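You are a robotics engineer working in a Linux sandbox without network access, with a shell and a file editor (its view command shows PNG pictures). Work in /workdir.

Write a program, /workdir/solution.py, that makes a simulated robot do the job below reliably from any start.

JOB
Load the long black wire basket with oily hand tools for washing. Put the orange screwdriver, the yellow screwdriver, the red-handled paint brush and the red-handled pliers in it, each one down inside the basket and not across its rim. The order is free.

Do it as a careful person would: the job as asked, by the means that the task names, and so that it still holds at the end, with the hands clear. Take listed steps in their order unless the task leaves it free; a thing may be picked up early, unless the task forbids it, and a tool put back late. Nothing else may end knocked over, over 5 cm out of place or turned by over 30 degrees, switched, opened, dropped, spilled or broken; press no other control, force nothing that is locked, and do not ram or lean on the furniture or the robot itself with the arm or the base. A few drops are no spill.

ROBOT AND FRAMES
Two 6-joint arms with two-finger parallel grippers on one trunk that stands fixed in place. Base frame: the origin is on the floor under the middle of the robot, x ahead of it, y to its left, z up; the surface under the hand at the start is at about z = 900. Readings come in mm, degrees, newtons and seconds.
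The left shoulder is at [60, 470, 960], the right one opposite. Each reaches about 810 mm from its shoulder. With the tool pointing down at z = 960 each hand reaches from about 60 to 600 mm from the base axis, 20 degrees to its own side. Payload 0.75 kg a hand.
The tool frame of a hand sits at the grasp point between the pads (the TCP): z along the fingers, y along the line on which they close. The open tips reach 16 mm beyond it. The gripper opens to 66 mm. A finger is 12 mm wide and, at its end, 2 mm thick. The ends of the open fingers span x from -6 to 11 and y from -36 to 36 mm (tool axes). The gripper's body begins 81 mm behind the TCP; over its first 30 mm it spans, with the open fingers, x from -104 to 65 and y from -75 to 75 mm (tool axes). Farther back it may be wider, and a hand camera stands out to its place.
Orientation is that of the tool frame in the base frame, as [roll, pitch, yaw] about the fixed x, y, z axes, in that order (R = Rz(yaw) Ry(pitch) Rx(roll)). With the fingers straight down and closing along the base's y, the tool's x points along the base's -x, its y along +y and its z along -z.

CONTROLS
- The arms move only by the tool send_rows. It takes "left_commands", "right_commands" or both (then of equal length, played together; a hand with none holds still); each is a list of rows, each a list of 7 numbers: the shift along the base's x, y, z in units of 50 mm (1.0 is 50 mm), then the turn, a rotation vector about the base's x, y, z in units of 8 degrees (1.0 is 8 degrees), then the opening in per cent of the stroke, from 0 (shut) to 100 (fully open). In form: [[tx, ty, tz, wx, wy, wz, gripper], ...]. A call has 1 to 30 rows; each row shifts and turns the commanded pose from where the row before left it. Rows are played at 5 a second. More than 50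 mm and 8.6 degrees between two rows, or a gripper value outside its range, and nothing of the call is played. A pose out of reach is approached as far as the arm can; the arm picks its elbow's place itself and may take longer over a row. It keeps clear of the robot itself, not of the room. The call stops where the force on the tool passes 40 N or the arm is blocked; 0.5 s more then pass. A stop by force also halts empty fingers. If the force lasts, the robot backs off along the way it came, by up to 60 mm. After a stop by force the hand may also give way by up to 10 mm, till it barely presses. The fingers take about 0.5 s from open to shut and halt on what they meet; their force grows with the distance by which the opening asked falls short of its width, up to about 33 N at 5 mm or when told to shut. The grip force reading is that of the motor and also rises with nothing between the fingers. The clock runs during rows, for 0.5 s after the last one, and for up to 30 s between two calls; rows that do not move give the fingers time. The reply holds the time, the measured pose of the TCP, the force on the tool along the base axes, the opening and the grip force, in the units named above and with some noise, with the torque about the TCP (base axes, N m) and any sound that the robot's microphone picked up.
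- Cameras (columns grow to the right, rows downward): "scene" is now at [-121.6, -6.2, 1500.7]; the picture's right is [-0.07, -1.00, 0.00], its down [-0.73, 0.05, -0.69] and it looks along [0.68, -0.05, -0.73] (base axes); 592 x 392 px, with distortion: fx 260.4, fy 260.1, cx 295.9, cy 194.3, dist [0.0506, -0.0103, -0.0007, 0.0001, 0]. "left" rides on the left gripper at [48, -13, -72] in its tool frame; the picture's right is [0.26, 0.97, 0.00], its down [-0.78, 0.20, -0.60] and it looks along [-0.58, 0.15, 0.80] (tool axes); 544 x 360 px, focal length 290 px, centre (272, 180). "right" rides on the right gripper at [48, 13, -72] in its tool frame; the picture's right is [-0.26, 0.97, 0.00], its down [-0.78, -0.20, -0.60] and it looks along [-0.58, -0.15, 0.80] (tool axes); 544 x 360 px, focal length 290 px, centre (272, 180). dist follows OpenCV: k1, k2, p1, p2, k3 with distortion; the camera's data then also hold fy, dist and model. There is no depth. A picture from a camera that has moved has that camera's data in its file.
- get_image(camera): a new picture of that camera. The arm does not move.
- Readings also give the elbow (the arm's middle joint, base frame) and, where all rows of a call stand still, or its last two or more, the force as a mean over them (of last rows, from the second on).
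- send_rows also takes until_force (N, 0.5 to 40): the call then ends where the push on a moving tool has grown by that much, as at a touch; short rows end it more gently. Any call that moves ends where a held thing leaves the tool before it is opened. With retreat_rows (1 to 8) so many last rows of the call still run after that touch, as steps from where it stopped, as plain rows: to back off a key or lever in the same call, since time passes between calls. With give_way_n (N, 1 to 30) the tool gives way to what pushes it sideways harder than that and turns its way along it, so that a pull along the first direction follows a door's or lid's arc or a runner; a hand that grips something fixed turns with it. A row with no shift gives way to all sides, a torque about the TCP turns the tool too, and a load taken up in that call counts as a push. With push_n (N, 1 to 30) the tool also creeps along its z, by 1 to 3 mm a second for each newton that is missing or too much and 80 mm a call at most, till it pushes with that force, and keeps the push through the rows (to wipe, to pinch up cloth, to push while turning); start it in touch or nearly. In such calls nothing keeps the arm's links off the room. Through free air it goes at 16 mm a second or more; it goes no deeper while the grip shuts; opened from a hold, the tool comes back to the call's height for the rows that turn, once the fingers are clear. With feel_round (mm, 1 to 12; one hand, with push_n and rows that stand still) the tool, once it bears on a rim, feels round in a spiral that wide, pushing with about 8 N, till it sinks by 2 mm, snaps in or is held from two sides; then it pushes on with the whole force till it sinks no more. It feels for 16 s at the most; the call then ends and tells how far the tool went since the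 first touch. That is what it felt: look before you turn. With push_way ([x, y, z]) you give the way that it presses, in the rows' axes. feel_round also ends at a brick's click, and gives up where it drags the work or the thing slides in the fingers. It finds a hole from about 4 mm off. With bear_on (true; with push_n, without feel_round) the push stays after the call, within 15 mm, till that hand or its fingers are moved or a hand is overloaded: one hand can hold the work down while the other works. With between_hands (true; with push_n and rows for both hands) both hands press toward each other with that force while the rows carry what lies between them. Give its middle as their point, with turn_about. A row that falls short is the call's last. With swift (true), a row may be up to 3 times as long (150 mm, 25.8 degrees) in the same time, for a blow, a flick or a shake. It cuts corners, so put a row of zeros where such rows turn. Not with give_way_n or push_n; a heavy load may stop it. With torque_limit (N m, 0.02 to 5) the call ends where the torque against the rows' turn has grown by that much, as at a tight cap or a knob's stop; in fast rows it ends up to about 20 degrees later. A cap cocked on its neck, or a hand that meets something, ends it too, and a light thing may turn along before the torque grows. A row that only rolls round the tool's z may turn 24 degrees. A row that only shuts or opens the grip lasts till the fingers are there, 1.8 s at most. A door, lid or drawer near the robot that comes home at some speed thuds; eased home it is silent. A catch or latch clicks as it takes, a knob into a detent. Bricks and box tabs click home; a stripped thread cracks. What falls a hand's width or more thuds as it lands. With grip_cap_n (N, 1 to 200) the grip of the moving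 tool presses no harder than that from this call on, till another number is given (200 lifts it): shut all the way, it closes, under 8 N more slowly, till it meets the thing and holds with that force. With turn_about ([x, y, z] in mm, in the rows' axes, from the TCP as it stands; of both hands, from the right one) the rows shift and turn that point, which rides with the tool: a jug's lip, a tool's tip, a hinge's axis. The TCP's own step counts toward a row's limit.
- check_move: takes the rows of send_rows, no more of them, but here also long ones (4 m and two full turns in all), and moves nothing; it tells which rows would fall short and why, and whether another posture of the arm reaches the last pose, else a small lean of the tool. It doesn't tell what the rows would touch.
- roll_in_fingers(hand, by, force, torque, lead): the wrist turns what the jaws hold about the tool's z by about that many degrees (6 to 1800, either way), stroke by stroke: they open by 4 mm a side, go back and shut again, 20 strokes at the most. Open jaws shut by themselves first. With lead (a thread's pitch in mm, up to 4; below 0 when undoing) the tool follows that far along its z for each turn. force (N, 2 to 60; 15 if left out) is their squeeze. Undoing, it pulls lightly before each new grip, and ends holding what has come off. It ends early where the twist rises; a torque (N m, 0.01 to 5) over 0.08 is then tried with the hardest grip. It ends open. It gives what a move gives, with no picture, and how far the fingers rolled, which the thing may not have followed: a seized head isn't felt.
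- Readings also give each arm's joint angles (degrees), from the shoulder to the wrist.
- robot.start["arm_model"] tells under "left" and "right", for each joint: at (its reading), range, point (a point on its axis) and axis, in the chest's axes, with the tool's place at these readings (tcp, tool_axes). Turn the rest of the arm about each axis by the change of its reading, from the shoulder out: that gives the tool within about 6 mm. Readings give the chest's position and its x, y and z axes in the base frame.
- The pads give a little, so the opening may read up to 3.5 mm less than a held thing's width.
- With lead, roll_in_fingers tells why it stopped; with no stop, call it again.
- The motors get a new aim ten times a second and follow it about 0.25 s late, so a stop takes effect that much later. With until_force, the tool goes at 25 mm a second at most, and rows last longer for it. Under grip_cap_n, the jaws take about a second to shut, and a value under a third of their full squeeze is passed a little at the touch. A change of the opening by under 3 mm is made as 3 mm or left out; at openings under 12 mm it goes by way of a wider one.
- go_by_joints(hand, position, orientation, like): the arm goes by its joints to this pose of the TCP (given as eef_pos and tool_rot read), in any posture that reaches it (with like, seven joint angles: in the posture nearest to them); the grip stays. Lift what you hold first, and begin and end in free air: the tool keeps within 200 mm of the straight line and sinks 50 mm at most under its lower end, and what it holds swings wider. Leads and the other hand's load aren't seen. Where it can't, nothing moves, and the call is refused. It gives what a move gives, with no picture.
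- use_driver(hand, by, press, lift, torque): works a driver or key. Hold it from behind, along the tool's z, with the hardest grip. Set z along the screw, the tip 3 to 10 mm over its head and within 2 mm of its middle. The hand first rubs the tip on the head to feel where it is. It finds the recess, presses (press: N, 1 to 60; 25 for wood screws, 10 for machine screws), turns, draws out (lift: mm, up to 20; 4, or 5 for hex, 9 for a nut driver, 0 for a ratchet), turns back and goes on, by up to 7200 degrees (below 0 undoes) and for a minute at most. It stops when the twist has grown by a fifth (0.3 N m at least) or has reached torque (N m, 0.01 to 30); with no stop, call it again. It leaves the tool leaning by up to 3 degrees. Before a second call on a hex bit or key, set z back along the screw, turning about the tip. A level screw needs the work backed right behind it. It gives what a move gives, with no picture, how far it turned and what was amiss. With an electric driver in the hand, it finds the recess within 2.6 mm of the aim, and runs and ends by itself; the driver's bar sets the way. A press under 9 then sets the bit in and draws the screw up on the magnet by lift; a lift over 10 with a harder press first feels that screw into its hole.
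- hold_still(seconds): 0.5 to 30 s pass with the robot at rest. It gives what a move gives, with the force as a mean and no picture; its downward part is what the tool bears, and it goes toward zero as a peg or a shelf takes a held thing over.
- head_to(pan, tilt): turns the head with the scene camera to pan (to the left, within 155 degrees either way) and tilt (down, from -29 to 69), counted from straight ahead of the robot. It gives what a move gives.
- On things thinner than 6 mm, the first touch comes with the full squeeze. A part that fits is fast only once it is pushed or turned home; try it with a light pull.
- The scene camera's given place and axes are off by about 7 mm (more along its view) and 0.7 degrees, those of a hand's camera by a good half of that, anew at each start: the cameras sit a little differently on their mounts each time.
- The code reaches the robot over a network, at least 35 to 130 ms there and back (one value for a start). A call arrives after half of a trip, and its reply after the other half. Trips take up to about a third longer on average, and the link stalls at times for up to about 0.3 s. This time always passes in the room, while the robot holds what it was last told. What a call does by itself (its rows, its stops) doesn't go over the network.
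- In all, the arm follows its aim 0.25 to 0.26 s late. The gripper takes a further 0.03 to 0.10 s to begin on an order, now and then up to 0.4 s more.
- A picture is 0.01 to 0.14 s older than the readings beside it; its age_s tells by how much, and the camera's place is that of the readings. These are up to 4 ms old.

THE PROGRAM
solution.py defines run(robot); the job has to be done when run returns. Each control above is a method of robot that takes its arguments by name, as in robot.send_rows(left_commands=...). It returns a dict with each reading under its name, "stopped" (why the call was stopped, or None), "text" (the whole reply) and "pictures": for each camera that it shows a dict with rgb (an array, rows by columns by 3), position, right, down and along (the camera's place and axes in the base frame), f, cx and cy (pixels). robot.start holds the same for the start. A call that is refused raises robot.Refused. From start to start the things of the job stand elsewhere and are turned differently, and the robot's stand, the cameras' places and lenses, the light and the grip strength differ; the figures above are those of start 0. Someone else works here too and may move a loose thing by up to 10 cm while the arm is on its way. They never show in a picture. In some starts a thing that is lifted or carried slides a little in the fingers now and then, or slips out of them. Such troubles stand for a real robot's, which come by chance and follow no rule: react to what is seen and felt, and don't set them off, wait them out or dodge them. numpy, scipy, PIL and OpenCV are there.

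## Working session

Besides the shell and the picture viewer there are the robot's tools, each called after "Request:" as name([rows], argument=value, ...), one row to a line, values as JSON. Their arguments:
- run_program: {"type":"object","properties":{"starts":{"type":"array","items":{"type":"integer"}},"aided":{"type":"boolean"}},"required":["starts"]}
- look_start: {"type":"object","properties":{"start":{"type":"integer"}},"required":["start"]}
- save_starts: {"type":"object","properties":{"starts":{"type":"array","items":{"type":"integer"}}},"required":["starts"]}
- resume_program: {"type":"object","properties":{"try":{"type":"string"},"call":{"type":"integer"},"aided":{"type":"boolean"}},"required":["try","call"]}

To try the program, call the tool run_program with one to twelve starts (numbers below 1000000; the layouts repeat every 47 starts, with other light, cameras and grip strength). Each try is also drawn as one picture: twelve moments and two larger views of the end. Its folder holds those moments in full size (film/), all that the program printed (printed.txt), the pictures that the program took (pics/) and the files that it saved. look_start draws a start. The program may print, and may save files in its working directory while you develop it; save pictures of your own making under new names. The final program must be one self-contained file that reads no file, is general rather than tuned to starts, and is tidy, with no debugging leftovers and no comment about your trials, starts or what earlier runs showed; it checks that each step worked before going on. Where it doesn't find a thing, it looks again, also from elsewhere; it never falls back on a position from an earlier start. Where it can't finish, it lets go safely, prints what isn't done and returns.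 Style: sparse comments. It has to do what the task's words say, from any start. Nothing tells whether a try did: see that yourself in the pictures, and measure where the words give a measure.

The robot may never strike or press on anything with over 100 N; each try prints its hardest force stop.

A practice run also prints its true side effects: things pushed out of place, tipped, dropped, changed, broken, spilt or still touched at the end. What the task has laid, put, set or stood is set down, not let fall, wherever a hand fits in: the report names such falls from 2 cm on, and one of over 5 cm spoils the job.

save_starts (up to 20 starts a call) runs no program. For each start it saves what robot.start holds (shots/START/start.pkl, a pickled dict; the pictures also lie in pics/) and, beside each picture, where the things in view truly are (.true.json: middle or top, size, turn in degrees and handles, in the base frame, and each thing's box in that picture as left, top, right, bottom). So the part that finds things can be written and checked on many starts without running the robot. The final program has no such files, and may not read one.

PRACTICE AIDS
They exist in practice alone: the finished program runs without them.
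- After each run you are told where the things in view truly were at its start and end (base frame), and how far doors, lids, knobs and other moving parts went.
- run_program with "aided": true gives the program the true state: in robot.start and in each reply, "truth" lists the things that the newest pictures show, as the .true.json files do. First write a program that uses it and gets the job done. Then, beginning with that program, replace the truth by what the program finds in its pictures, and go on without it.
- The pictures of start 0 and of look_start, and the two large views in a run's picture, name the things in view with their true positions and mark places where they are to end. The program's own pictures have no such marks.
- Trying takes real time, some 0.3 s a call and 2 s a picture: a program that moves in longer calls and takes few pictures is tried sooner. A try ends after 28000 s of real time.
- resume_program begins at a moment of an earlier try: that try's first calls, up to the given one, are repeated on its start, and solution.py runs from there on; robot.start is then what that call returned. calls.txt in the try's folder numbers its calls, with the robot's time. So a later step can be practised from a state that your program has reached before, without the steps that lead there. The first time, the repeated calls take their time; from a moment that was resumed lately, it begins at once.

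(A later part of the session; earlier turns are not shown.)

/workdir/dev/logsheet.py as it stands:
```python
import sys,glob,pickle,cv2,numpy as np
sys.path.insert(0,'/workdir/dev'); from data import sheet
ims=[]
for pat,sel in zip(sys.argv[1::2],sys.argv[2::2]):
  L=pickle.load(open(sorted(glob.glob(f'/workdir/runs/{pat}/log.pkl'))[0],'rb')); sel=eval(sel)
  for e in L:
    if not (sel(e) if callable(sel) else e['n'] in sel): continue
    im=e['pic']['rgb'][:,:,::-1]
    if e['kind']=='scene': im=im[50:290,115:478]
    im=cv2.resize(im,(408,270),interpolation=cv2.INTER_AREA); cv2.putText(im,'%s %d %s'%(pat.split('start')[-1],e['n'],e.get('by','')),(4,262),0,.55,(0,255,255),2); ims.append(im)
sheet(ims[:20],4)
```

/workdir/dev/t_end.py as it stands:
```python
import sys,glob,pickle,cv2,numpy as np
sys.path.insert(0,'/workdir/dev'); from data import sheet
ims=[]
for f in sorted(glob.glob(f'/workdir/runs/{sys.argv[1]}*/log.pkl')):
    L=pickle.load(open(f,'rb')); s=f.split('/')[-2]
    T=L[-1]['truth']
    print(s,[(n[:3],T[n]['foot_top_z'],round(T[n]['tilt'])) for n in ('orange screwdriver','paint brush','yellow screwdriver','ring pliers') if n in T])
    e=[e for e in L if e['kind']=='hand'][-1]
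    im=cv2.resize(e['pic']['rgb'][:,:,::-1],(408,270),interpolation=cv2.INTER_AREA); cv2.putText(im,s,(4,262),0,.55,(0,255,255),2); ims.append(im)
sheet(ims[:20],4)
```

View /workdir/pics/z.png

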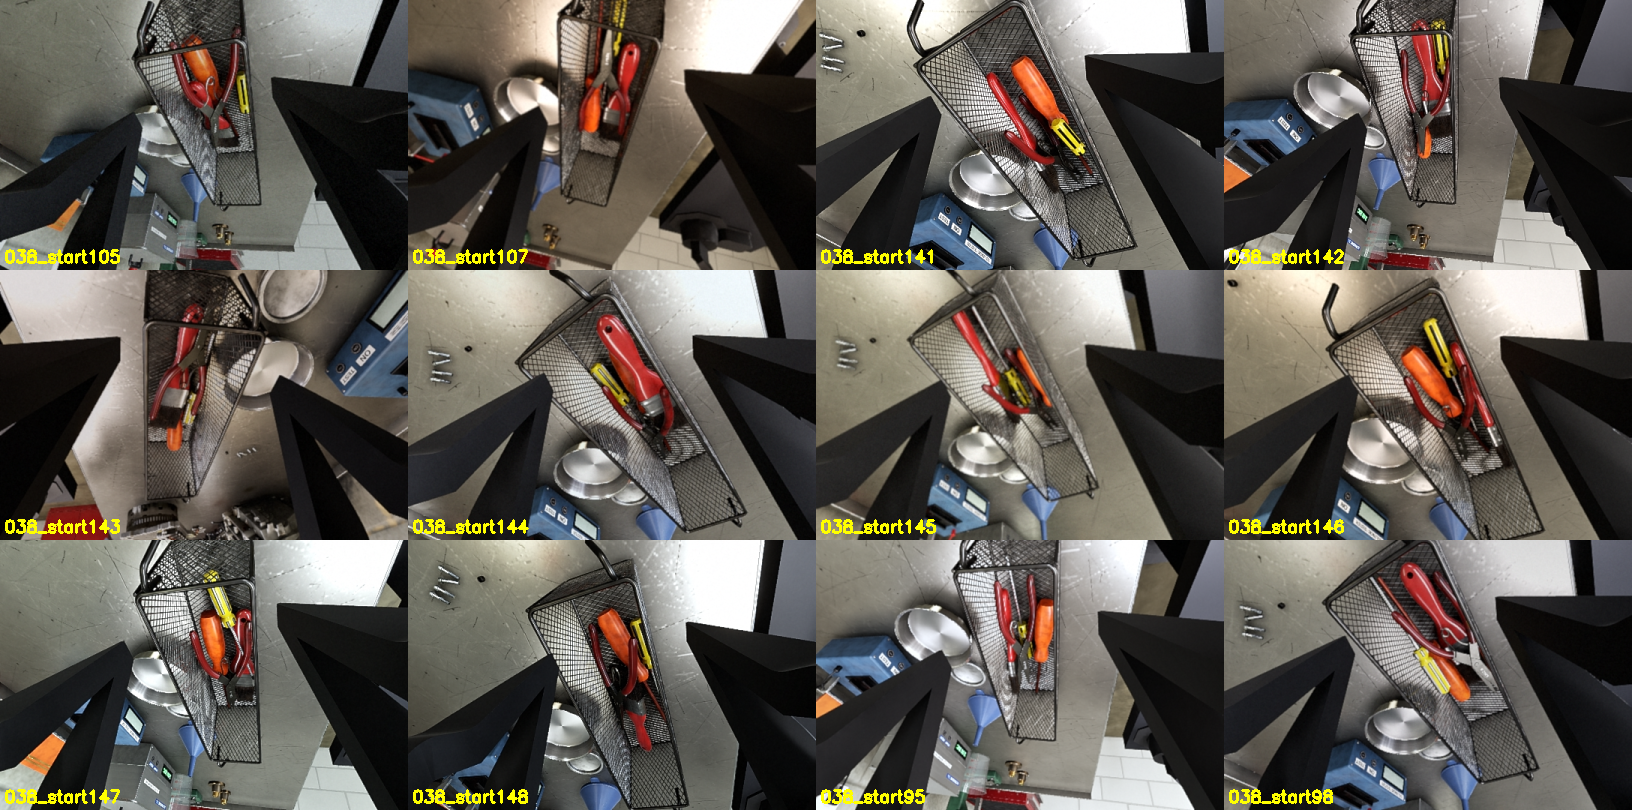

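```bash
cd /workdir && for d in runs/038_*; do awk -v d=$d '/ locate /{prev=last; last=$0; if(flag){print d; print "   " substr(prev,index(prev,"T(")); print "   " substr(last,index(last,"T(")) "  <- " msg; flag=0}} /PRINT.*: /{flag=1; msg=$0}' $d/notes.txt; done | cut -c1-170
```

```text
runs/038_start105
   T([358.0, 292.0, 908.0] yaw 92 tilt 0 z [900.0, 917.0])
   T([358.0, 290.0, 908.0] yaw 94 tilt 0 z [900.0, 917.0])  <-   PRINT paint brush: stopped in row 8 (left hand): the held thing left the tool; the commanded pose is now 
runs/038_start107
   T([462.0, 262.0, 908.0] yaw 57 tilt 0 z [900.0, 917.0])
   T([519.0, 342.0, 908.0] yaw 59 tilt 0 z [900.0, 917.0])  <-   PRINT paint brush: it is no longer under the hand
runs/038_start141
   T([426.0, 271.0, 908.0] yaw 91 tilt 0 z [900.0, 917.0])
   T([442.0, 319.0, 908.0] yaw 93 tilt 0 z [900.0, 917.0])  <-   PRINT paint brush: it is no longer under the hand
runs/038_start145
   T([295.0, -10.0, 920.0] yaw -106 tilt 3 z [896.0, 944.0])
   T([282.0, 48.0, 920.0] yaw -78 tilt 3 z [896.0, 944.0])  <-   PRINT orange screwdriver: it is not in the fingers as it was taken
runs/038_start145
   T([289.0, -371.0, 913.0] yaw 62 tilt 2 z [898.0, 929.0])
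   T([320.0, -488.0, 913.0] yaw 31 tilt 2 z [898.0, 929.0])  <-   PRINT yellow screwdriver: it is no longer under the hand
runs/038_start146
   T([551.0, -470.0, 906.0] yaw -2 tilt 0 z [899.0, 914.0])
   T([546.0, -418.0, 906.0] yaw -45 tilt 0 z [899.0, 914.0])  <-   PRINT pliers: it is no longer under the hand
runs/038_start95
   T([337.0, -116.0, 920.0] yaw -95 tilt 3 z [896.0, 944.0])
   T([287.0, -146.0, 920.0] yaw -116 tilt 3 z [896.0, 944.0])  <-   PRINT orange screwdriver: stopped in row 11 (right hand): the held thing left the tool; the commanded 
runs/038_start95
   T([390.0, 245.0, 908.0] yaw -154 tilt 0 z [900.0, 917.0])
   T([456.0, 267.0, 908.0] yaw -158 tilt 0 z [900.0, 917.0])  <-   PRINT paint brush: it is no longer under the hand
runs/038_start98
   T([289.0, -371.0, 913.0] yaw 62 tilt 2 z [898.0, 929.0])
   T([334.0, -422.0, 913.0] yaw 55 tilt 2 z [898.0, 929.0])  <-   PRINT yellow screwdriver: it is no longer under the hand
```

Request:
run_program(starts=[149,150,151,152,154,155,156,157,158,159,160,161], aided=true)

```text
start 149: the program ran to its end; ended at 435 s after 299 calls; force stops 0; side effects: none; picture: runs/039_start149/film.png
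truly, at the start (base frame, mm): orange screwdriver middle [332.0, 1.0, 920.0], turned 73.0 degrees; mesh basket top [477.0, -52.0, 905.0], turned -89.0 degrees; yellow screwdriver middle [379.0, -364.0, 913.0], turned 90.0 degrees; paint brush middle [441.0, 384.0, 908.0], turned -85.0 degrees; ring pliers middle [673.0, -400.0, 906.0], turned 132.0 degrees; shift solenoid middle [522.0, -610.0, 1011.0], turned -158.0 degrees; hex key middle [454.0, -384.0, 902.0], turned -175.0 degrees; shift solenoid middle [536.0, -642.0, 1011.0], turned -158.0 degrees; shift solenoid middle [546.0, -670.0, 1011.0], turned -158.0 degrees; clutch drum middle [471.0, -709.0, 940.0], turned -90.0 degrees; valve body middle [504.0, -725.0, 1010.0], turned -158.0 degrees; shift solenoid middle [556.0, -701.0, 1011.0], turned -158.0 degrees; shift solenoid middle [568.0, -732.0, 1011.0], turned -158.0 degrees; funnel middle [630.0, 290.0, 962.0], turned -90.0 degrees; pliers handle middle [651.0, -356.0, 906.0], turned to -0.0 degrees (shut 0.0, open 24.0)
truly, at the end (base frame, mm): orange screwdriver middle [516.0, -74.0, 917.0], turned 84.0 degrees; mesh basket top [478.0, -52.0, 905.0], turned -89.0 degrees; yellow screwdriver middle [465.0, -110.0, 928.0], turned 89.0 degrees; paint brush middle [461.0, -72.0, 912.0], turned 91.0 degrees; ring pliers middle [491.0, -83.0, 936.0], turned 168.0 degrees; shift solenoid middle [522.0, -610.0, 1011.0], turned -158.0 degrees; valve body middle [504.0, -725.0, 1010.0], turned -158.0 degrees; clutch drum middle [471.0, -709.0, 940.0], turned -90.0 degrees; shift solenoid middle [536.0, -642.0, 1011.0], turned -158.0 degrees; shift solenoid middle [546.0, -670.0, 1011.0], turned -158.0 degrees; shift solenoid middle [556.0, -701.0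, 1011.0], turned -158.0 degrees; shift solenoid middle [568.0, -732.0, 1011.0], turned -158.0 degrees
truly, parts that move: pliers handle turns from 0 (shut) to 24 (open) degrees: -0 at the start, -0 to 7.8 on the way, 3.8 at the end; tester on key slides from 0 (shut) to 2 (open) mm: -0 at the start, -0 to -0 on the way, -0 at the end; test key slides from 0 (shut) to 2 (open) mm: -0 at the start, -0 to -0 on the way, -0 at the end; pump hub bush slides from 0 (shut) to 15 (open) mm: 0 at the start, 0 to 0 on the way, 0 at the end
All four tools are in the basket.

start 150: the program ran to its end; ended at 413 s after 275 calls; force stops 0; side effects: none; picture: runs/039_start150/film.png
truly, at the start (base frame, mm): orange screwdriver middle [303.0, -64.0, 920.0], turned 61.0 degrees; mesh basket top [445.0, -130.0, 905.0], turned -90.0 degrees; yellow screwdriver middle [294.0, -367.0, 913.0], turned 136.0 degrees; paint brush middle [332.0, 254.0, 908.0], turned -151.0 degrees; ring pliers middle [585.0, -564.0, 906.0], turned 34.0 degrees; mesh basket middle [445.0, -130.0, 972.0], turned -90.0 degrees; hex key middle [404.0, -484.0, 902.0], turned -175.0 degrees; pump hub bush middle [600.0, 690.0, 945.0], slid to 0.0 (shut 0.0, open 15.0); pump hub middle [600.0, 690.0, 920.0], turned -90.0 degrees; funnel middle [580.0, 190.0, 962.0], turned -90.0 degrees
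truly, at the end (base frame, mm): orange screwdriver middle [452.0, -116.0, 924.0], turned 86.0 degrees; yellow screwdriver middle [428.0, -156.0, 945.0], turned 106.0 degrees; paint brush middle [483.0, -114.0, 929.0], turned 89.0 degrees; ring pliers middle [441.0, -153.0, 949.0], turned 168.0 degrees; shift solenoid middle [472.0, -710.0, 1011.0], turned -158.0 degrees; hex key middle [404.0, -484.0, 902.0], turned -175.0 degrees; shift solenoid middle [486.0, -742.0, 1011.0], turned -158.0 degrees; shift solenoid middle [496.0, -770.0, 1011.0], turned -158.0 degrees; clutch drum middle [421.0, -809.0, 940.0], turned -90.0 degrees; valve body middle [454.0, -825.0, 1010.0], turned -158.0 degrees; shift solenoid middle [506.0, -801.0, 1011.0], turned -158.0 degrees; shift solenoid middle [518.0, -832.0, 1011.0], turned -158.0 degrees
truly, parts that move: pump hub bush slides from 0 (shut) to 15 (open) mm: 0 at the start, 0 to 0 on the way, 0 at the end; bath start key slides from 0 (shut) to 2 (open) mm: -0 at the start, -0 to -0 on the way, -0 at the end; bath heat key slides from 0 (shut) to 2 (open) mm: -0 at the start, -0 to -0 on the way, -0 at the end; test key slides from 0 (shut) to 2 (open) mm: -0 at the start, -0 to -0 on the way, -0 at the end; tester on key slides from 0 (shut) to 2 (open) mm: -0 at the start, -0 to -0 on the way, -0 at the end; pliers handle turns from 0 (shut) to 24 (open) degrees: -0 at the start, -0 to 11.5 on the way, 11.5 at the end
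All four tools are in the basket.

start 151: the program ran to its end; ended at 431 s after 291 calls; force stops 0; side effects: none; picture: runs/039_start151/film.png
truly, at the start (base frame, mm): orange screwdriver middle [410.0, 64.0, 920.0], turned 88.0 degrees; mesh basket top [495.0, -30.0, 905.0], turned -90.0 degrees; yellow screwdriver middle [347.0, -289.0, 913.0], turned -50.0 degrees; paint brush middle [454.0, 371.0, 908.0], turned -78.0 degrees; ring pliers middle [666.0, -416.0, 906.0], turned -154.0 degrees; shift solenoid middle [522.0, -610.0, 1011.0], turned -158.0 degrees; hex key middle [454.0, -384.0, 902.0], turned -175.0 degrees; shift solenoid middle [536.0, -642.0, 1011.0], turned -158.0 degrees; shift solenoid middle [546.0, -670.0, 1011.0], turned -158.0 degrees; clutch drum middle [471.0, -709.0, 940.0], turned -90.0 degrees; valve body middle [504.0, -725.0, 1010.0], turned -158.0 degrees; shift solenoid middle [556.0, -701.0, 1011.0], turned -158.0 degrees; shift solenoid middle [568.0, -732.0, 1011.0], turned -158.0 degrees; pliers handle middle [617.0, -425.0, 906.0], turned to -0.0 degrees (shut 0.0, open 24.0); funnel middle [630.0, 290.0, 962.0], turned -90.0 degrees
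truly, at the end (base frame, mm): orange screwdriver middle [480.0, -36.0, 920.0], turned 97.0 degrees; yellow screwdriver middle [520.0, -98.0, 925.0], turned 97.0 degrees; paint brush middle [527.0, -26.0, 912.0], turned 87.0 degrees; ring pliers middle [531.0, -69.0, 923.0], turned -172.0 degrees; shift solenoid middle [522.0, -610.0, 1011.0], turned -158.0 degrees; valve body middle [504.0, -725.0, 1010.0], turned -158.0 degrees; clutch drum middle [471.0, -709.0, 940.0], turned -90.0 degrees; shift solenoid middle [536.0, -642.0, 1011.0], turned -158.0 degrees; shift solenoid middle [546.0, -670.0, 1011.0], turned -158.0 degrees; shift solenoid middle [556.0, -701.0, 1011.0], turned -158.0 degrees; shift solenoid middle [568.0, -732.0, 1011.0], turned -158.0 degrees
truly, parts that move: pliers handle turns from 0 (shut) to 24 (open) degrees: -0 at the start, -0 to 1.7 on the way, 1.7 at the end; test key slides from 0 (shut) to 2 (open) mm: -0 at the start, -0 to -0 on the way, -0 at the end; tester on key slides from 0 (shut) to 2 (open) mm: -0 at the start, -0 to -0 on the way, -0 at the end; bath start key slides from 0 (shut) to 2 (open) mm: -0 at the start, -0 to -0 on the way, -0 at the end; pump hub bush slides from 0 (shut) to 15 (open) mm: 0 at the start, 0 to 0 on the way, 0 at the end; probe arm turns from -9 (shut) to 106 (open) degrees: 106 at the start, 106 to 106 on the way, 106 at the end
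paint brush: it is no longer under the hand
pliers: stopped in row 5 (right hand): the held thing left the tool; the commanded pose is now the measured one
All four tools are in the basket.

start 152: the program ran to its end; ended at 417 s after 298 calls; force stops 0; side effects: none; picture: runs/039_start152/film.png
truly, at the start (base frame, mm): orange screwdriver middle [274.0, -35.0, 920.0], turned -101.0 degrees; mesh basket top [445.0, -80.0, 905.0], turned -90.0 degrees; yellow screwdriver middle [305.0, -294.0, 913.0], turned -124.0 degrees; paint brush middle [358.0, 292.0, 908.0], turned 92.0 degrees; ring pliers middle [611.0, -451.0, 906.0], turned -103.0 degrees; hex key middle [404.0, -434.0, 902.0], turned -175.0 degrees; shift solenoid middle [472.0, -660.0, 1011.0], turned -158.0 degrees; shift solenoid middle [486.0, -692.0, 1011.0], turned -158.0 degrees; shift solenoid middle [496.0, -720.0, 1011.0], turned -158.0 degrees; shift solenoid middle [506.0, -751.0, 1011.0], turned -158.0 degrees; pliers handle middle [588.0, -494.0, 906.0], turned to -0.0 degrees (shut 0.0, open 24.0); valve body middle [454.0, -775.0, 1010.0], turned -158.0 degrees; clutch drum middle [421.0, -759.0, 940.0], turned -90.0 degrees; shift solenoid middle [518.0, -782.0, 1011.0], turned -158.0 degrees; funnel middle [580.0, 240.0, 962.0], turned -90.0 degrees; spacer sleeve middle [609.0, -323.0, 903.0], turned -90.0 degrees
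truly, at the end (base frame, mm): orange screwdriver middle [483.0, -81.0, 920.0], turned 84.0 degrees; mesh basket top [445.0, -80.0, 905.0], turned -90.0 degrees; yellow screwdriver middle [457.0, -80.0, 923.0], turned 83.0 degrees; paint brush middle [431.0, -82.0, 912.0], turned 79.0 degrees; ring pliers middle [436.0, -118.0, 931.0], turned -17.0 degrees; shift solenoid middle [472.0, -660.0, 1011.0], turned -158.0 degrees; shift solenoid middle [486.0, -692.0, 1011.0], turned -158.0 degrees; valve body middle [454.0, -775.0, 1010.0], turned -158.0 degrees; shift solenoid middle [496.0, -720.0, 1011.0], turned -158.0 degrees; clutch drum middle [421.0, -759.0, 940.0], turned -90.0 degrees; hex key middle [404.0, -434.0, 902.0], turned -175.0 degrees; shift solenoid middle [506.0, -751.0, 1011.0], turned -158.0 degrees; shift solenoid middle [518.0, -782.0, 1011.0], turned -158.0 degrees; shift solenoid middle [536.0, -838.0, 1011.0], turned -158.0 degrees
truly, parts that move: pliers handle turns from 0 (shut) to 24 (open) degrees: -0 at the start, -0 to 2.5 on the way, 2.5 at the end; tester on key slides from 0 (shut) to 2 (open) mm: -0 at the start, -0 to -0 on the way, -0 at the end; test key slides from 0 (shut) to 2 (open) mm: -0 at the start, -0 to -0 on the way, -0 at the end; pump hub bush slides from 0 (shut) to 15 (open) mm: 0 at the start, 0 to 0 on the way, 0 at the end
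yellow screwdriver: it is no longer under the hand
All four tools are in the basket.

start 154: the program ran to its end; ended at 448 s after 306 calls; force stops 0; side effects: none; picture: runs/039_start154/film.png
truly, at the start (base frame, mm): orange screwdriver middle [389.0, -15.0, 920.0], turned -84.0 degrees; yellow screwdriver middle [334.0, -347.0, 913.0], turned 97.0 degrees; paint brush middle [462.0, 262.0, 908.0], turned 57.0 degrees; ring pliers middle [539.0, -526.0, 906.0], turned -77.0 degrees; mesh basket middle [495.0, -80.0, 972.0], turned -90.0 degrees; hex key middle [454.0, -434.0, 902.0], turned -175.0 degrees
truly, at the end (base frame, mm): orange screwdriver middle [493.0, -77.0, 912.0], turned -82.0 degrees; yellow screwdriver middle [514.0, -251.0, 1008.0], turned -90.0 degrees; paint brush middle [526.0, -98.0, 928.0], turned 94.0 degrees; ring pliers middle [508.0, -126.0, 932.0], turned 171.0 degrees; shift solenoid middle [522.0, -660.0, 1011.0], turned -158.0 degrees; shift solenoid middle [536.0, -692.0, 1011.0], turned -158.0 degrees; clutch drum middle [471.0, -759.0, 940.0], turned -90.0 degrees; hex key middle [454.0, -434.0, 902.0], turned -175.0 degrees; valve body middle [504.0, -775.0, 1010.0], turned -158.0 degrees; shift solenoid middle [546.0, -720.0, 1011.0], turned -158.0 degrees; shift solenoid middle [556.0, -751.0, 1011.0], turned -158.0 degrees
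truly, parts that move: pliers handle turns from 0 (shut) to 24 (open) degrees: -0 at the start, -0 to 8.9 on the way, 7.8 at the end; bath heat key slides from 0 (shut) to 2 (open) mm: -0 at the start, -0 to -0 on the way, -0 at the end; tester on key slides from 0 (shut) to 2 (open) mm: -0 at the start, -0 to -0 on the way, -0 at the end; test key slides from 0 (shut) to 2 (open) mm: -0 at the start, -0 to -0 on the way, -0 at the end; probe arm turns from -9 (shut) to 106 (open) degrees: 106 at the start, 106 to 106 on the way, 106 at the end; pump hub bush slides from 0 (shut) to 15 (open) mm: 0 at the start, 0 to 0 on the way, 0 at the end
paint brush: it is no longer under the hand
All four tools are in the basket.

start 155: the program ran to its end; ended at 449 s after 301 calls; force stops 0; side effects: none; picture: runs/039_start155/film.png
truly, at the start (base frame, mm): orange screwdriver middle [376.0, -95.0, 920.0], turned 104.0 degrees; mesh basket top [495.0, -80.0, 905.0], turned -90.0 degrees; yellow screwdriver middle [382.0, -419.0, 913.0], turned 114.0 degrees; paint brush middle [376.0, 214.0, 908.0], turned -167.0 degrees; ring pliers middle [652.0, -527.0, 906.0], turned 64.0 degrees; mesh basket middle [495.0, -80.0, 972.0], turned -90.0 degrees; hex key middle [454.0, -434.0, 902.0], turned -175.0 degrees
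truly, at the end (base frame, mm): orange screwdriver middle [478.0, -84.0, 912.0], turned -92.0 degrees; yellow screwdriver middle [512.0, -153.0, 924.0], turned -89.0 degrees; paint brush middle [517.0, -53.0, 913.0], turned -91.0 degrees; ring pliers middle [494.0, -142.0, 932.0], turned 153.0 degrees; shift solenoid middle [522.0, -660.0, 1011.0], turned -158.0 degrees; shift solenoid middle [536.0, -692.0, 1011.0], turned -158.0 degrees; clutch drum middle [471.0, -759.0, 940.0], turned -90.0 degrees; valve body middle [504.0, -775.0, 1010.0], turned -158.0 degrees; shift solenoid middle [546.0, -720.0, 1011.0], turned -158.0 degrees; shift solenoid middle [556.0, -751.0, 1011.0], turned -158.0 degrees; shift solenoid middle [568.0, -782.0, 1011.0], turned -158.0 degrees
truly, parts that move: pliers handle turns from 0 (shut) to 24 (open) degrees: -0 at the start, -0 to 10.1 on the way, 0.8 at the end; bath heat key slides from 0 (shut) to 2 (open) mm: -0 at the start, -0 to -0 on the way, -0 at the end; tester on key slides from 0 (shut) to 2 (open) mm: -0 at the start, -0 to -0 on the way, -0 at the end; test key slides from 0 (shut) to 2 (open) mm: -0 at the start, -0 to -0 on the way, -0 at the end; probe arm turns from -9 (shut) to 106 (open) degrees: 106 at the start, 106 to 106 on the way, 106 at the end
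All four tools are in the basket.

start 156: the program ran to its end; ended at 427 s after 293 calls; force stops 0; side effects: none; picture: runs/039_start156/film.png
truly, at the start (base frame, mm): orange screwdriver middle [389.0, -68.0, 920.0], turned -99.0 degrees; mesh basket top [495.0, -30.0, 905.0], turned -90.0 degrees; yellow screwdriver middle [388.0, -313.0, 913.0], turned 107.0 degrees; paint brush middle [452.0, 369.0, 908.0], turned -83.0 degrees; ring pliers middle [616.0, -399.0, 906.0], turned -107.0 degrees; shift solenoid middle [522.0, -610.0, 1011.0], turned -158.0 degrees; hex key middle [454.0, -384.0, 902.0], turned -175.0 degrees; shift solenoid middle [536.0, -642.0, 1011.0], turned -158.0 degrees; shift solenoid middle [546.0, -670.0, 1011.0], turned -158.0 degrees; clutch drum middle [471.0, -709.0, 940.0], turned -90.0 degrees; valve body middle [504.0, -725.0, 1010.0], turned -158.0 degrees; shift solenoid middle [556.0, -701.0, 1011.0], turned -158.0 degrees; pliers handle middle [590.0, -441.0, 906.0], turned to -0.0 degrees (shut 0.0, open 24.0); funnel middle [630.0, 290.0, 962.0], turned -90.0 degrees
truly, at the end (base frame, mm): orange screwdriver middle [524.0, 16.0, 924.0], turned 83.0 degrees; mesh basket top [495.0, -30.0, 905.0], turned -90.0 degrees; yellow screwdriver middle [534.0, -91.0, 911.0], turned 87.0 degrees; paint brush middle [474.0, -44.0, 912.0], turned 84.0 degrees; ring pliers middle [476.0, -47.0, 931.0], turned -10.0 degrees; shift solenoid middle [522.0, -610.0, 1011.0], turned -158.0 degrees; valve body middle [504.0, -725.0, 1010.0], turned -158.0 degrees; clutch drum middle [471.0, -709.0, 940.0], turned -90.0 degrees; shift solenoid middle [536.0, -642.0, 1011.0], turned -158.0 degrees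; shift solenoid middle [546.0, -670.0, 1011.0], turned -158.0 degrees; shift solenoid middle [556.0, -701.0, 1011.0], turned -158.0 degrees; shift solenoid middle [568.0, -732.0, 1011.0], turned -158.0 degrees
truly, parts that move: pliers handle turns from 0 (shut) to 24 (open) degrees: -0 at the start, -0 to 1.7 on the way, 1.7 at the end; tester on key slides from 0 (shut) to 2 (open) mm: -0 at the start, -0 to -0 on the way, -0 at the end; test key slides from 0 (shut) to 2 (open) mm: -0 at the start, -0 to -0 on the way, -0 at the end; pump hub bush slides from 0 (shut) to 15 (open) mm: 0 at the start, 0 to 0 on the way, 0 at the end; probe arm turns from -9 (shut) to 106 (open) degrees: 106 at the start, 106 to 106 on the way, 106 at the end
All four tools are in the basket.

start 157: the program ran to its end; ended at 396 s after 279 calls; force stops 0; side effects: none; picture: runs/039_start157/film.png
truly, at the start (base frame, mm): orange screwdriver middle [299.0, -21.0, 920.0], turned -114.0 degrees; mesh basket top [445.0, -80.0, 905.0], turned -90.0 degrees; yellow screwdriver middle [328.0, -391.0, 913.0], turned -97.0 degrees; paint brush middle [360.0, 288.0, 908.0], turned -13.0 degrees; ring pliers middle [477.0, -502.0, 906.0], turned -4.0 degrees; hex key middle [404.0, -434.0, 902.0], turned -175.0 degrees; shift solenoid middle [472.0, -660.0, 1011.0], turned -158.0 degrees; shift solenoid middle [486.0, -692.0, 1011.0], turned -158.0 degrees; pliers handle middle [524.0, -518.0, 906.0], turned to -0.0 degrees (shut 0.0, open 24.0); shift solenoid middle [496.0, -720.0, 1011.0], turned -158.0 degrees; shift solenoid middle [506.0, -751.0, 1011.0], turned -158.0 degrees; valve body middle [454.0, -775.0, 1010.0], turned -158.0 degrees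; clutch drum middle [421.0, -759.0, 940.0], turned -90.0 degrees; shift solenoid middle [518.0, -782.0, 1011.0], turned -158.0 degrees; funnel middle [580.0, 240.0, 962.0], turned -90.0 degrees
truly, at the end (base frame, mm): orange screwdriver middle [482.0, -37.0, 920.0], turned 85.0 degrees; mesh basket top [446.0, -80.0, 905.0], turned -90.0 degrees; yellow screwdriver middle [469.0, -153.0, 940.0], turned 82.0 degrees; paint brush middle [437.0, -91.0, 912.0], turned 90.0 degrees; ring pliers middle [418.0, -93.0, 923.0], turned -4.0 degrees; shift solenoid middle [472.0, -660.0, 1011.0], turned -158.0 degrees; shift solenoid middle [486.0, -692.0, 1011.0], turned -158.0 degrees; valve body middle [454.0, -775.0, 1010.0], turned -158.0 degrees; shift solenoid middle [496.0, -720.0, 1011.0], turned -158.0 degrees; clutch drum middle [421.0, -759.0, 940.0], turned -90.0 degrees; hex key middle [404.0, -434.0, 902.0], turned -175.0 degrees; shift solenoid middle [506.0, -751.0, 1011.0], turned -158.0 degrees; shift solenoid middle [518.0, -782.0, 1011.0], turned -158.0 degrees; shift solenoid middle [536.0, -838.0, 1011.0], turned -158.0 degrees
truly, parts that move: pliers handle turns from 0 (shut) to 24 (open) degrees: -0 at the start, -0 to 4.1 on the way, 4.1 at the end; test key slides from 0 (shut) to 2 (open) mm: -0 at the start, -0 to -0 on the way, -0 at the end; tester on key slides from 0 (shut) to 2 (open) mm: -0 at the start, -0 to -0 on the way, -0 at the end; pump hub bush slides from 0 (shut) to 15 (open) mm: 0 at the start, 0 to 0 on the way, 0 at the end
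All four tools are in the basket.

start 158: the program ran to its end; ended at 469 s after 313 calls; force stops 0; side effects: none; picture: runs/039_start158/film.png
truly, at the start (base frame, mm): orange screwdriver middle [285.0, 12.0, 920.0], turned 102.0 degrees; mesh basket top [421.0, -62.0, 905.0], turned -91.0 degrees; yellow screwdriver middle [285.0, -368.0, 913.0], turned 76.0 degrees; paint brush middle [362.0, 343.0, 908.0], turned 179.0 degrees; ring pliers middle [543.0, -509.0, 906.0], turned 48.0 degrees; hex key middle [404.0, -434.0, 902.0], turned -175.0 degrees; mesh basket middle [421.0, -62.0, 972.0], turned -91.0 degrees; funnel middle [580.0, 240.0, 962.0], turned -90.0 degrees
truly, at the end (base frame, mm): orange screwdriver middle [461.0, -44.0, 920.0], turned -84.0 degrees; yellow screwdriver middle [441.0, -66.0, 915.0], turned 95.0 degrees; paint brush middle [400.0, -25.0, 928.0], turned 79.0 degrees; ring pliers middle [418.0, -79.0, 916.0], turned -13.0 degrees; shift solenoid middle [472.0, -660.0, 1011.0], turned -158.0 degrees; shift solenoid middle [486.0, -692.0, 1011.0], turned -158.0 degrees; valve body middle [454.0, -775.0, 1010.0], turned -158.0 degrees; shift solenoid middle [496.0, -720.0, 1011.0], turned -158.0 degrees; clutch drum middle [421.0, -759.0, 940.0], turned -90.0 degrees; hex key middle [404.0, -434.0, 902.0], turned -175.0 degrees; shift solenoid middle [506.0, -751.0, 1011.0], turned -158.0 degrees; shift solenoid middle [518.0, -782.0, 1011.0], turned -158.0 degrees
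truly, parts that move: pliers handle turns from 0 (shut) to 24 (open) degrees: -0 at the start, -0 to 7.3 on the way, 7.3 at the end; tester on key slides from 0 (shut) to 2 (open) mm: -0 at the start, -0 to -0 on the way, -0 at the end; test key slides from 0 (shut) to 2 (open) mm: -0 at the start, -0 to -0 on the way, -0 at the end; pump hub bush slides from 0 (shut) to 15 (open) mm: 0 at the start, 0 to 0 on the way, 0 at the end; bath heat key slides from 0 (shut) to 2 (open) mm: -0 at the start, -0 to -0 on the way, -0 at the end; bath start key slides from 0 (shut) to 2 (open) mm: -0 at the start, -0 to -0 on the way, -0 at the end
paint brush: stopped in row 9 (left hand): the held thing left the tool; the commanded pose is now the measured one
All four tools are in the basket.

start 159: the program ran to its end; ended at 404 s after 286 calls; force stops 0; side effects: none; picture: runs/039_start159/film.png
truly, at the start (base frame, mm): orange screwdriver middle [384.0, 29.0, 920.0], turned -65.0 degrees; mesh basket top [545.0, 20.0, 905.0], turned -90.0 degrees; yellow screwdriver middle [432.0, -245.0, 913.0], turned -68.0 degrees; paint brush middle [435.0, 451.0, 908.0], turned -95.0 degrees; ring pliers middle [653.0, -372.0, 906.0], turned 58.0 degrees; shift solenoid middle [572.0, -560.0, 1011.0], turned -158.0 degrees; shift solenoid middle [586.0, -592.0, 1011.0], turned -158.0 degrees; clutch drum middle [521.0, -659.0, 940.0], turned -90.0 degrees; shift solenoid middle [596.0, -620.0, 1011.0], turned -158.0 degrees; valve body middle [554.0, -675.0, 1010.0], turned -158.0 degrees; shift solenoid middle [606.0, -651.0, 1011.0], turned -158.0 degrees; shift solenoid middle [618.0, -682.0, 1011.0], turned -158.0 degrees
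truly, at the end (base frame, mm): orange screwdriver middle [556.0, -32.0, 921.0], turned -76.0 degrees; yellow screwdriver middle [558.0, -55.0, 931.0], turned 78.0 degrees; paint brush middle [568.0, 76.0, 920.0], turned 97.0 degrees; ring pliers middle [560.0, -44.0, 935.0], turned 166.0 degrees; clutch drum middle [521.0, -659.0, 940.0], turned -90.0 degrees; valve body middle [554.0, -675.0, 1010.0], turned -158.0 degrees; shift solenoid middle [572.0, -560.0, 1011.0], turned -158.0 degrees; shift solenoid middle [586.0, -592.0, 1011.0], turned -158.0 degrees; shift solenoid middle [596.0, -620.0, 1011.0], turned -158.0 degrees
truly, parts that move: bath heat key slides from 0 (shut) to 2 (open) mm: -0 at the start, -0 to -0 on the way, -0 at the end; tester on key slides from 0 (shut) to 2 (open) mm: -0 at the start, -0 to -0 on the way, -0 at the end; test key slides from 0 (shut) to 2 (open) mm: -0 at the start, -0 to -0 on the way, -0 at the end; pliers handle turns from 0 (shut) to 24 (open) degrees: -0 at the start, -0 to 10.4 on the way, 3.7 at the end; pump hub bush slides from 0 (shut) to 15 (open) mm: 0 at the start, 0 to 0 on the way, 0 at the end
All four tools are in the basket.

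start 160: the program ran to its end; ended at 452 s after 312 calls; force stops 0; side effects: none; picture: runs/039_start160/film.png
truly, at the start (base frame, mm): orange screwdriver middle [360.0, -99.0, 920.0], turned -90.0 degrees; mesh basket top [475.0, -124.0, 905.0], turned 86.0 degrees; yellow screwdriver middle [356.0, -427.0, 913.0], turned -99.0 degrees; paint brush middle [427.0, 281.0, 908.0], turned 64.0 degrees; ring pliers middle [536.0, -484.0, 906.0], turned 20.0 degrees; hex key middle [454.0, -484.0, 902.0], turned -175.0 degrees; shift solenoid middle [522.0, -710.0, 1011.0], turned -158.0 degrees; pliers handle middle [585.0, -480.0, 906.0], turned to -0.0 degrees (shut 0.0, open 24.0); shift solenoid middle [536.0, -742.0, 1011.0], turned -158.0 degrees; shift solenoid middle [546.0, -770.0, 1011.0], turned -158.0 degrees; clutch drum middle [471.0, -809.0, 940.0], turned -90.0 degrees; valve body middle [504.0, -825.0, 1010.0], turned -158.0 degrees; shift solenoid middle [556.0, -801.0, 1011.0], turned -158.0 degrees; mesh basket middle [475.0, -124.0, 972.0], turned 86.0 degrees
truly, at the end (base frame, mm): orange screwdriver middle [509.0, -113.0, 920.0], turned 82.0 degrees; mesh basket top [476.0, -124.0, 905.0], turned 86.0 degrees; yellow screwdriver middle [439.0, -142.0, 931.0], turned -95.0 degrees; paint brush middle [477.0, -55.0, 912.0], turned -101.0 degrees; ring pliers middle [480.0, -94.0, 930.0], turned -24.0 degrees; shift solenoid middle [522.0, -710.0, 1011.0], turned -158.0 degrees; hex key middle [454.0, -484.0, 902.0], turned -175.0 degrees; shift solenoid middle [536.0, -742.0, 1011.0], turned -158.0 degrees; clutch drum middle [471.0, -809.0, 940.0], turned -90.0 degrees; valve body middle [504.0, -825.0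, 1010.0], turned -158.0 degrees; shift solenoid middle [546.0, -770.0, 1011.0], turned -158.0 degrees
truly, parts that move: pliers handle turns from 0 (shut) to 24 (open) degrees: -0 at the start, -0 to 6.8 on the way, 6.8 at the end; bath start key slides from 0 (shut) to 2 (open) mm: -0 at the start, -0 to -0 on the way, -0 at the end; bath heat key slides from 0 (shut) to 2 (open) mm: -0 at the start, -0 to -0 on the way, -0 at the end; pump hub bush slides from 0 (shut) to 15 (open) mm: 0 at the start, 0 to 0 on the way, 0 at the end; tester on key slides from 0 (shut) to 2 (open) mm: -0 at the start, -0 to -0 on the way, -0 at the end; test key slides from 0 (shut) to 2 (open) mm: -0 at the start, -0 to -0 on the way, -0 at the end; sun gear bush slides from 0 (shut) to 15 (open) mm: 0 at the start, 0 to 0 on the way, 0 at the end
paint brush: it is no longer under the hand
All four tools are in the basket.

start 161: the program ran to its end; ended at 1007 s after 556 calls; force stops 0; side effects: none; picture: runs/039_start161/film.png
truly, at the start (base frame, mm): orange screwdriver middle [281.0, -73.0, 920.0], turned -91.0 degrees; mesh basket top [445.0, -130.0, 905.0], turned -90.0 degrees; yellow screwdriver middle [292.0, -424.0, 913.0], turned -53.0 degrees; paint brush middle [397.0, 263.0, 908.0], turned -65.0 degrees; ring pliers middle [540.0, -540.0, 906.0], turned -102.0 degrees; mesh basket middle [445.0, -130.0, 972.0], turned -90.0 degrees; hex key middle [404.0, -484.0, 902.0], turned -175.0 degrees; pump hub bush middle [600.0, 690.0, 945.0], slid to 0.0 (shut 0.0, open 15.0); pump hub middle [600.0, 690.0, 920.0], turned -90.0 degrees
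truly, at the end (base frame, mm): orange screwdriver middle [411.0, -129.0, 924.0], turned 94.0 degrees; mesh basket top [445.0, -130.0, 905.0], turned -90.0 degrees; yellow screwdriver middle [442.0, -140.0, 915.0], turned 92.0 degrees; paint brush middle [482.0, -62.0, 930.0], turned -89.0 degrees; ring pliers middle [473.0, -182.0, 952.0], turned 175.0 degrees; shift solenoid middle [472.0, -710.0, 1011.0], turned -158.0 degrees; shift solenoid middle [486.0, -742.0, 1011.0], turned -158.0 degrees; hex key middle [404.0, -484.0, 902.0], turned -175.0 degrees; shift solenoid middle [496.0, -770.0, 1011.0], turned -158.0 degrees; valve body middle [454.0, -825.0, 1010.0], turned -158.0 degrees; clutch drum middle [421.0, -809.0, 940.0], turned -90.0 degrees; shift solenoid middle [506.0, -801.0, 1011.0], turned -158.0 degrees; shift solenoid middle [518.0, -832.0, 1011.0], turned -158.0 degrees
truly, parts that move: pump hub bush slides from 0 (shut) to 15 (open) mm: 0 at the start, 0 to 0 on the way, 0 at the end; pliers handle turns from 0 (shut) to 24 (open) degrees: -0 at the start, -0 to 8.8 on the way, 8.8 at the end; bath heat key slides from 0 (shut) to 2 (open) mm: -0 at the start, -0 to -0 on the way, -0 at the end; bath start key slides from 0 (shut) to 2 (open) mm: -0 at the start, -0 to -0 on the way, -0 at the end; tester on key slides from 0 (shut) to 2 (open) mm: -0 at the start, -0 to -0 on the way, -0 at the end; test key slides from 0 (shut) to 2 (open) mm: -0 at the start, -0 to -0 on the way, -0 at the end; sun gear bush slides from 0 (shut) to 15 (open) mm: 0 at the start, 0 to 0 on the way, 0 at the end
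pliers: it is no longer under the hand
pliers: it was not seen from above
pliers: it was not seen from above
pliers: it was not seen from above
pliers: it was not seen from above
pliers: it was not seen from above
pliers: it is no longer under the hand
pliers: it was not seen from above
pliers: it was not seen from above
pliers: it was seen in a new place each time
pliers: it was not seen from above
pliers: it was not seen from above
pliers: it was not seen from above
Not in the basket: pliers
```

```bash
cd /workdir && python3 dev/t_end.py 039 | grep -E "154|150|161"; awk '/locate.*yellow/{f=1} f{print} /locate.*pliers/{if(f)exit}' runs/039_start154/notes.txt | cut -c1-200
```

```text
039_start150 [('ora', [900.0, 948.0], 3), ('pai', [897.0, 960.0], 91), ('yel', [931.0, 959.0], 1), ('rin', [904.0, 994.0], 20)]
039_start151 [('ora', [904.0, 935.0], 90), ('pai', [904.0, 921.0], 0), ('yel', [911.0, 940.0], 83), ('rin', [894.0, 952.0], 154)]
039_start154 [('ora', [880.0, 945.0], 173), ('pai', [894.0, 961.0], 120), ('yel', [903.0, 1113.0], 92), ('rin', [890.0, 974.0], 36)]
039_start161 [('ora', [900.0, 948.0], 3), ('pai', [904.0, 956.0], 89), ('yel', [902.0, 927.0], 1), ('rin', [924.0, 980.0], 36)]
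171  262s locate S([ 339. -391.  912.] 101 seen 1.00 m 0.90 f 0.81 st 0 sc 1.66) yellow screwdriver T([334.0, -347.0, 913.0] yaw 97 tilt 2 z [898.0, 929.0])
171  262s plan_pick H(right yel t22 l0 - g0) S([ 339. -391.  912.] 101 seen 1.00 m 0.90 f 0.81 st 0 sc 1.66)
175  274s sight S([ 344. -394.  913.] 94 seen 1.00 m 0.93 f 0.80 st 0 sc 2.06) 
180  279s sight S([ 341. -397.  916.] 95 seen 0.71 m 0.97 f 0.66 st 1 sc 1.41) 
183  282s sight S([ 339. -394.  915.] 95 seen 0.66 m 0.97 f 0.63 st 0 sc 1.30) 
186  284s sight S([ 338. -392.  913.] 95 seen 0.69 m 0.97 f 0.66 st 0 sc 1.33) 
197  293s touch_down - p[ 338. -391.  916.] op 40.2 g0 F[-3.2, -2.2, 6.4] exp 919
198  293s sight S([ 338. -377.  903.] 95 seen 0.80 m 0.98 f 0.57 st 7 sc 1.36) 
201  298s grasp S([ 338. -392.  913.] 95 seen 0.69 m 0.97 f 0.66 st 0 sc 1.33) p[ 339. -391. 1073.] op 17.6 g32 F[0.1, 0.2, -9.9]
202  298s check_hold  H(right yel t22 l0 - g0) m 0.99 op 17.6 p[ 339. -391. 1073.] T([334.0, -348.0, 1070.0] yaw 97 tilt 2 z [1055.0, 1085.0])
205  302s check_hold  H(right yel t22 l0 - g0) m 1.00 op 17.6 p[ 506. -315. 1184.] T([507.0, -284.0, 1156.0] yaw 94 tilt 34 z [1093.0, 1218.0])
205  302s fit_to_basket [ 4.1 -6.8 -3.7  0.   1.   3. ] [ 0.  85.2 15.4  0.   0.   0.  46.6  0. ] 
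211  306s check_hold  H(right yel t22 l0 - g0) m 1.00 op 17.6 p[ 512. -310. 1152.] T([514.0, -280.0, 1124.0] yaw 90 tilt 35 z [1060.0, 1188.0])
211  306s fit_to_basket [ 6.6 -4.9 -3.2 -0.3  1.7  2.7] [ 0.  70.2  8.2 11.3  0.   0.  50.8  7.5] 
216  311s check_hold  H(right yel t22 l0 - g0) m 1.00 op 17.6 p[ 511. -241. 1095.] T([512.0, -212.0, 1066.0] yaw 90 tilt 34 z [1002.0, 1130.0])
216  311s fit_to_basket [10.7 -5.6 -5.1 -0.2  2.9  3.2] [ 62.8 126.2  55.4   0.  125.7   0.   84.2  17.4] 
228  326s put_in - D(c155 [ 517. -316. 1147.]->[ 514. -165. 1022.] z[ 3. -1. -9.]) T([522.0, -240.0, 1008.0] yaw -108 tilt 92 z [903.0, 1113.0])
234  341s fit_to_basket [ 9.9 -5.3 -4.7  0.3  1.4  3.6] [139.1 180.1  89.4 125.7  98.9  56.8   0.   33.9] 
234  341s inspect  B([499. -78.] 0.9 0.63) offset [  7.7  -0.  -17. ] contents [2976, 6186, 999, 6325]
234  341s on_rim - 
234  341s locate - yellow screwdriver T([522.0, -240.0, 1008.0] yaw -108 tilt 92 z [903.0, 1113.0])
237  350s locate S([ 591. -519.  907.] 31 seen 1.00 m 0.80 f 0.41 st 0 sc 1.12) pliers T([539.0, -526.0, 906.0] yaw -77 tilt 0 z [899.0, 914.0])
```

```bash
cd /workdir && awk '/put_in/{n++} n>=4{print}' runs/039_start161/notes.txt | grep -v fit_to | head -24 | cut -c1-190
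```

```text
263  382s put_in - D(c105 [ 455. -192. 1194.]->[ 455. -192. 1044.] z[ 6. -0. -8.]) T([473.0, -182.0, 952.0] yaw 175 tilt 36 z [924.0, 980.0])
268  397s inspect  B([ 444. -129.] -0.9 0.71) offset [10.8 -2.6  2.5] contents [2599, 5484, 1075, 5607]
268  397s on_rim S([ 470. -237. 1043.] -97 seen 0.50 m 0.90 f 0.37 st 0 sc 0.74) 
268  397s locate S([ 470. -237. 1043.] -97 seen 0.50 m 0.90 f 0.37 st 0 sc 0.74) pliers T([473.0, -182.0, 952.0] yaw 175 tilt 36 z [924.0, 980.0])
268  397s plan_pick H(right pli t-33 l-16 - g1 WEAK) S([ 470. -237. 1043.] -97 seen 0.50 m 0.90 f 0.37 st 0 sc 0.74)
273  410s sight S([ 503.  -71. 1043.] 101 seen 0.44 m 0.67 f 0.24 st 0 sc 0.52) 
273  410s plan_pick H(right pli t-33 l-16 + g2 WEAK) S([ 503.  -71. 1043.] 101 seen 0.44 m 0.67 f 0.24 st 0 sc 0.52)
277  415s sight S([ 439.  -52. 1042.] 111 seen 0.80 m 0.58 f 0.26 st 0 sc 0.58) 
277  415s plan_pick H(right pli t-0 l-16 - g1 WEAK) S([ 439.  -52. 1042.] 111 seen 0.80 m 0.58 f 0.26 st 0 sc 0.58)
282  428s sight S([ 423.  -81. 1042.] 106 seen 0.88 m 0.51 f 0.19 st 0 sc 0.39) 
282  428s plan_pick H(right pli t-22 l4 + g1) S([ 423.  -81. 1042.] 106 seen 0.88 m 0.51 f 0.19 st 0 sc 0.39)
287  440s sight S([ 458. -234. 1038.] -71 seen 0.88 m 0.67 f 0.41 st 4 sc 0.75) 
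287  440s plan_pick H(right pli t-33 l-8 - g1) S([ 476. -249. 1047.] -71 seen 0.88 m 0.67 f 0.41 st 4 sc 0.75)
291  446s sight S([ 467. -265. 1043.] -67 seen 0.85 m 0.63 f 0.34 st 0 sc 0.63) 
296  452s sight S([ 484. -253. 1036.] -69 seen 0.71 m 0.47 f 0.13 st 9 sc 0.22) 
299  455s sight - 
  PRINT pliers: it is no longer under the hand
305  471s inspect  B([ 444. -129.] -1.0 0.71) offset [10.8 -2.6  2.5] contents [2607, 5492, 1025, 5610]
305  471s on_rim S([ 469. -240. 1043.] -97 seen 0.50 m 0.90 f 0.35 st 0 sc 0.77) 
305  471s locate S([ 469. -240. 1043.] -97 seen 0.50 m 0.90 f 0.35 st 0 sc 0.77) pliers T([473.0, -182.0, 952.0] yaw 175 tilt 36 z [924.0, 980.0])
305  471s plan_pick H(right pli t22 l16 + g2 WEAK) S([ 469. -240. 1043.] -97 seen 0.50 m 0.90 f 0.35 st 0 sc 0.77)
309  477s sight S([ 448. -295. 1041.] -72 seen 0.50 m 0.90 f 0.28 st 1 sc 0.81) 
309  477s plan_pick H(right pli t-33 l-4 + g0) S([ 448. -295. 1041.] -72 seen 0.50 m 0.90 f 0.28 st 1 sc 0.81)
313  486s sight - 
```

```bash
cd /workdir && python3 dev/logsheet.py 039_start154 '[205,216,218,219,220,221,230,231,234,236]' 039_start161 '[265,268,273,287,291,296]' && sed -n 214,232p runs/039_start154/calls.txt | cut -c1-150
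```

```text
214 310.6 s send_rows
215 310.6 s get_image
216 310.8 s get_image
217 313.4 s send_rows
218 314.2 s send_rows
219 315.0 s send_rows
220 315.1 s get_image
221 316.1 s send_rows
222 317.3 s send_rows
223 320.6 s send_rows
224 321.8 s send_rows
225 322.8 s send_rows
226 323.6 s send_rows
227 324.9 s send_rows
228 326.1 s send_rows
229 332.3 s send_rows
230 332.4 s get_image
231 333.9 s send_rows
232 340.5 s send_rows
```

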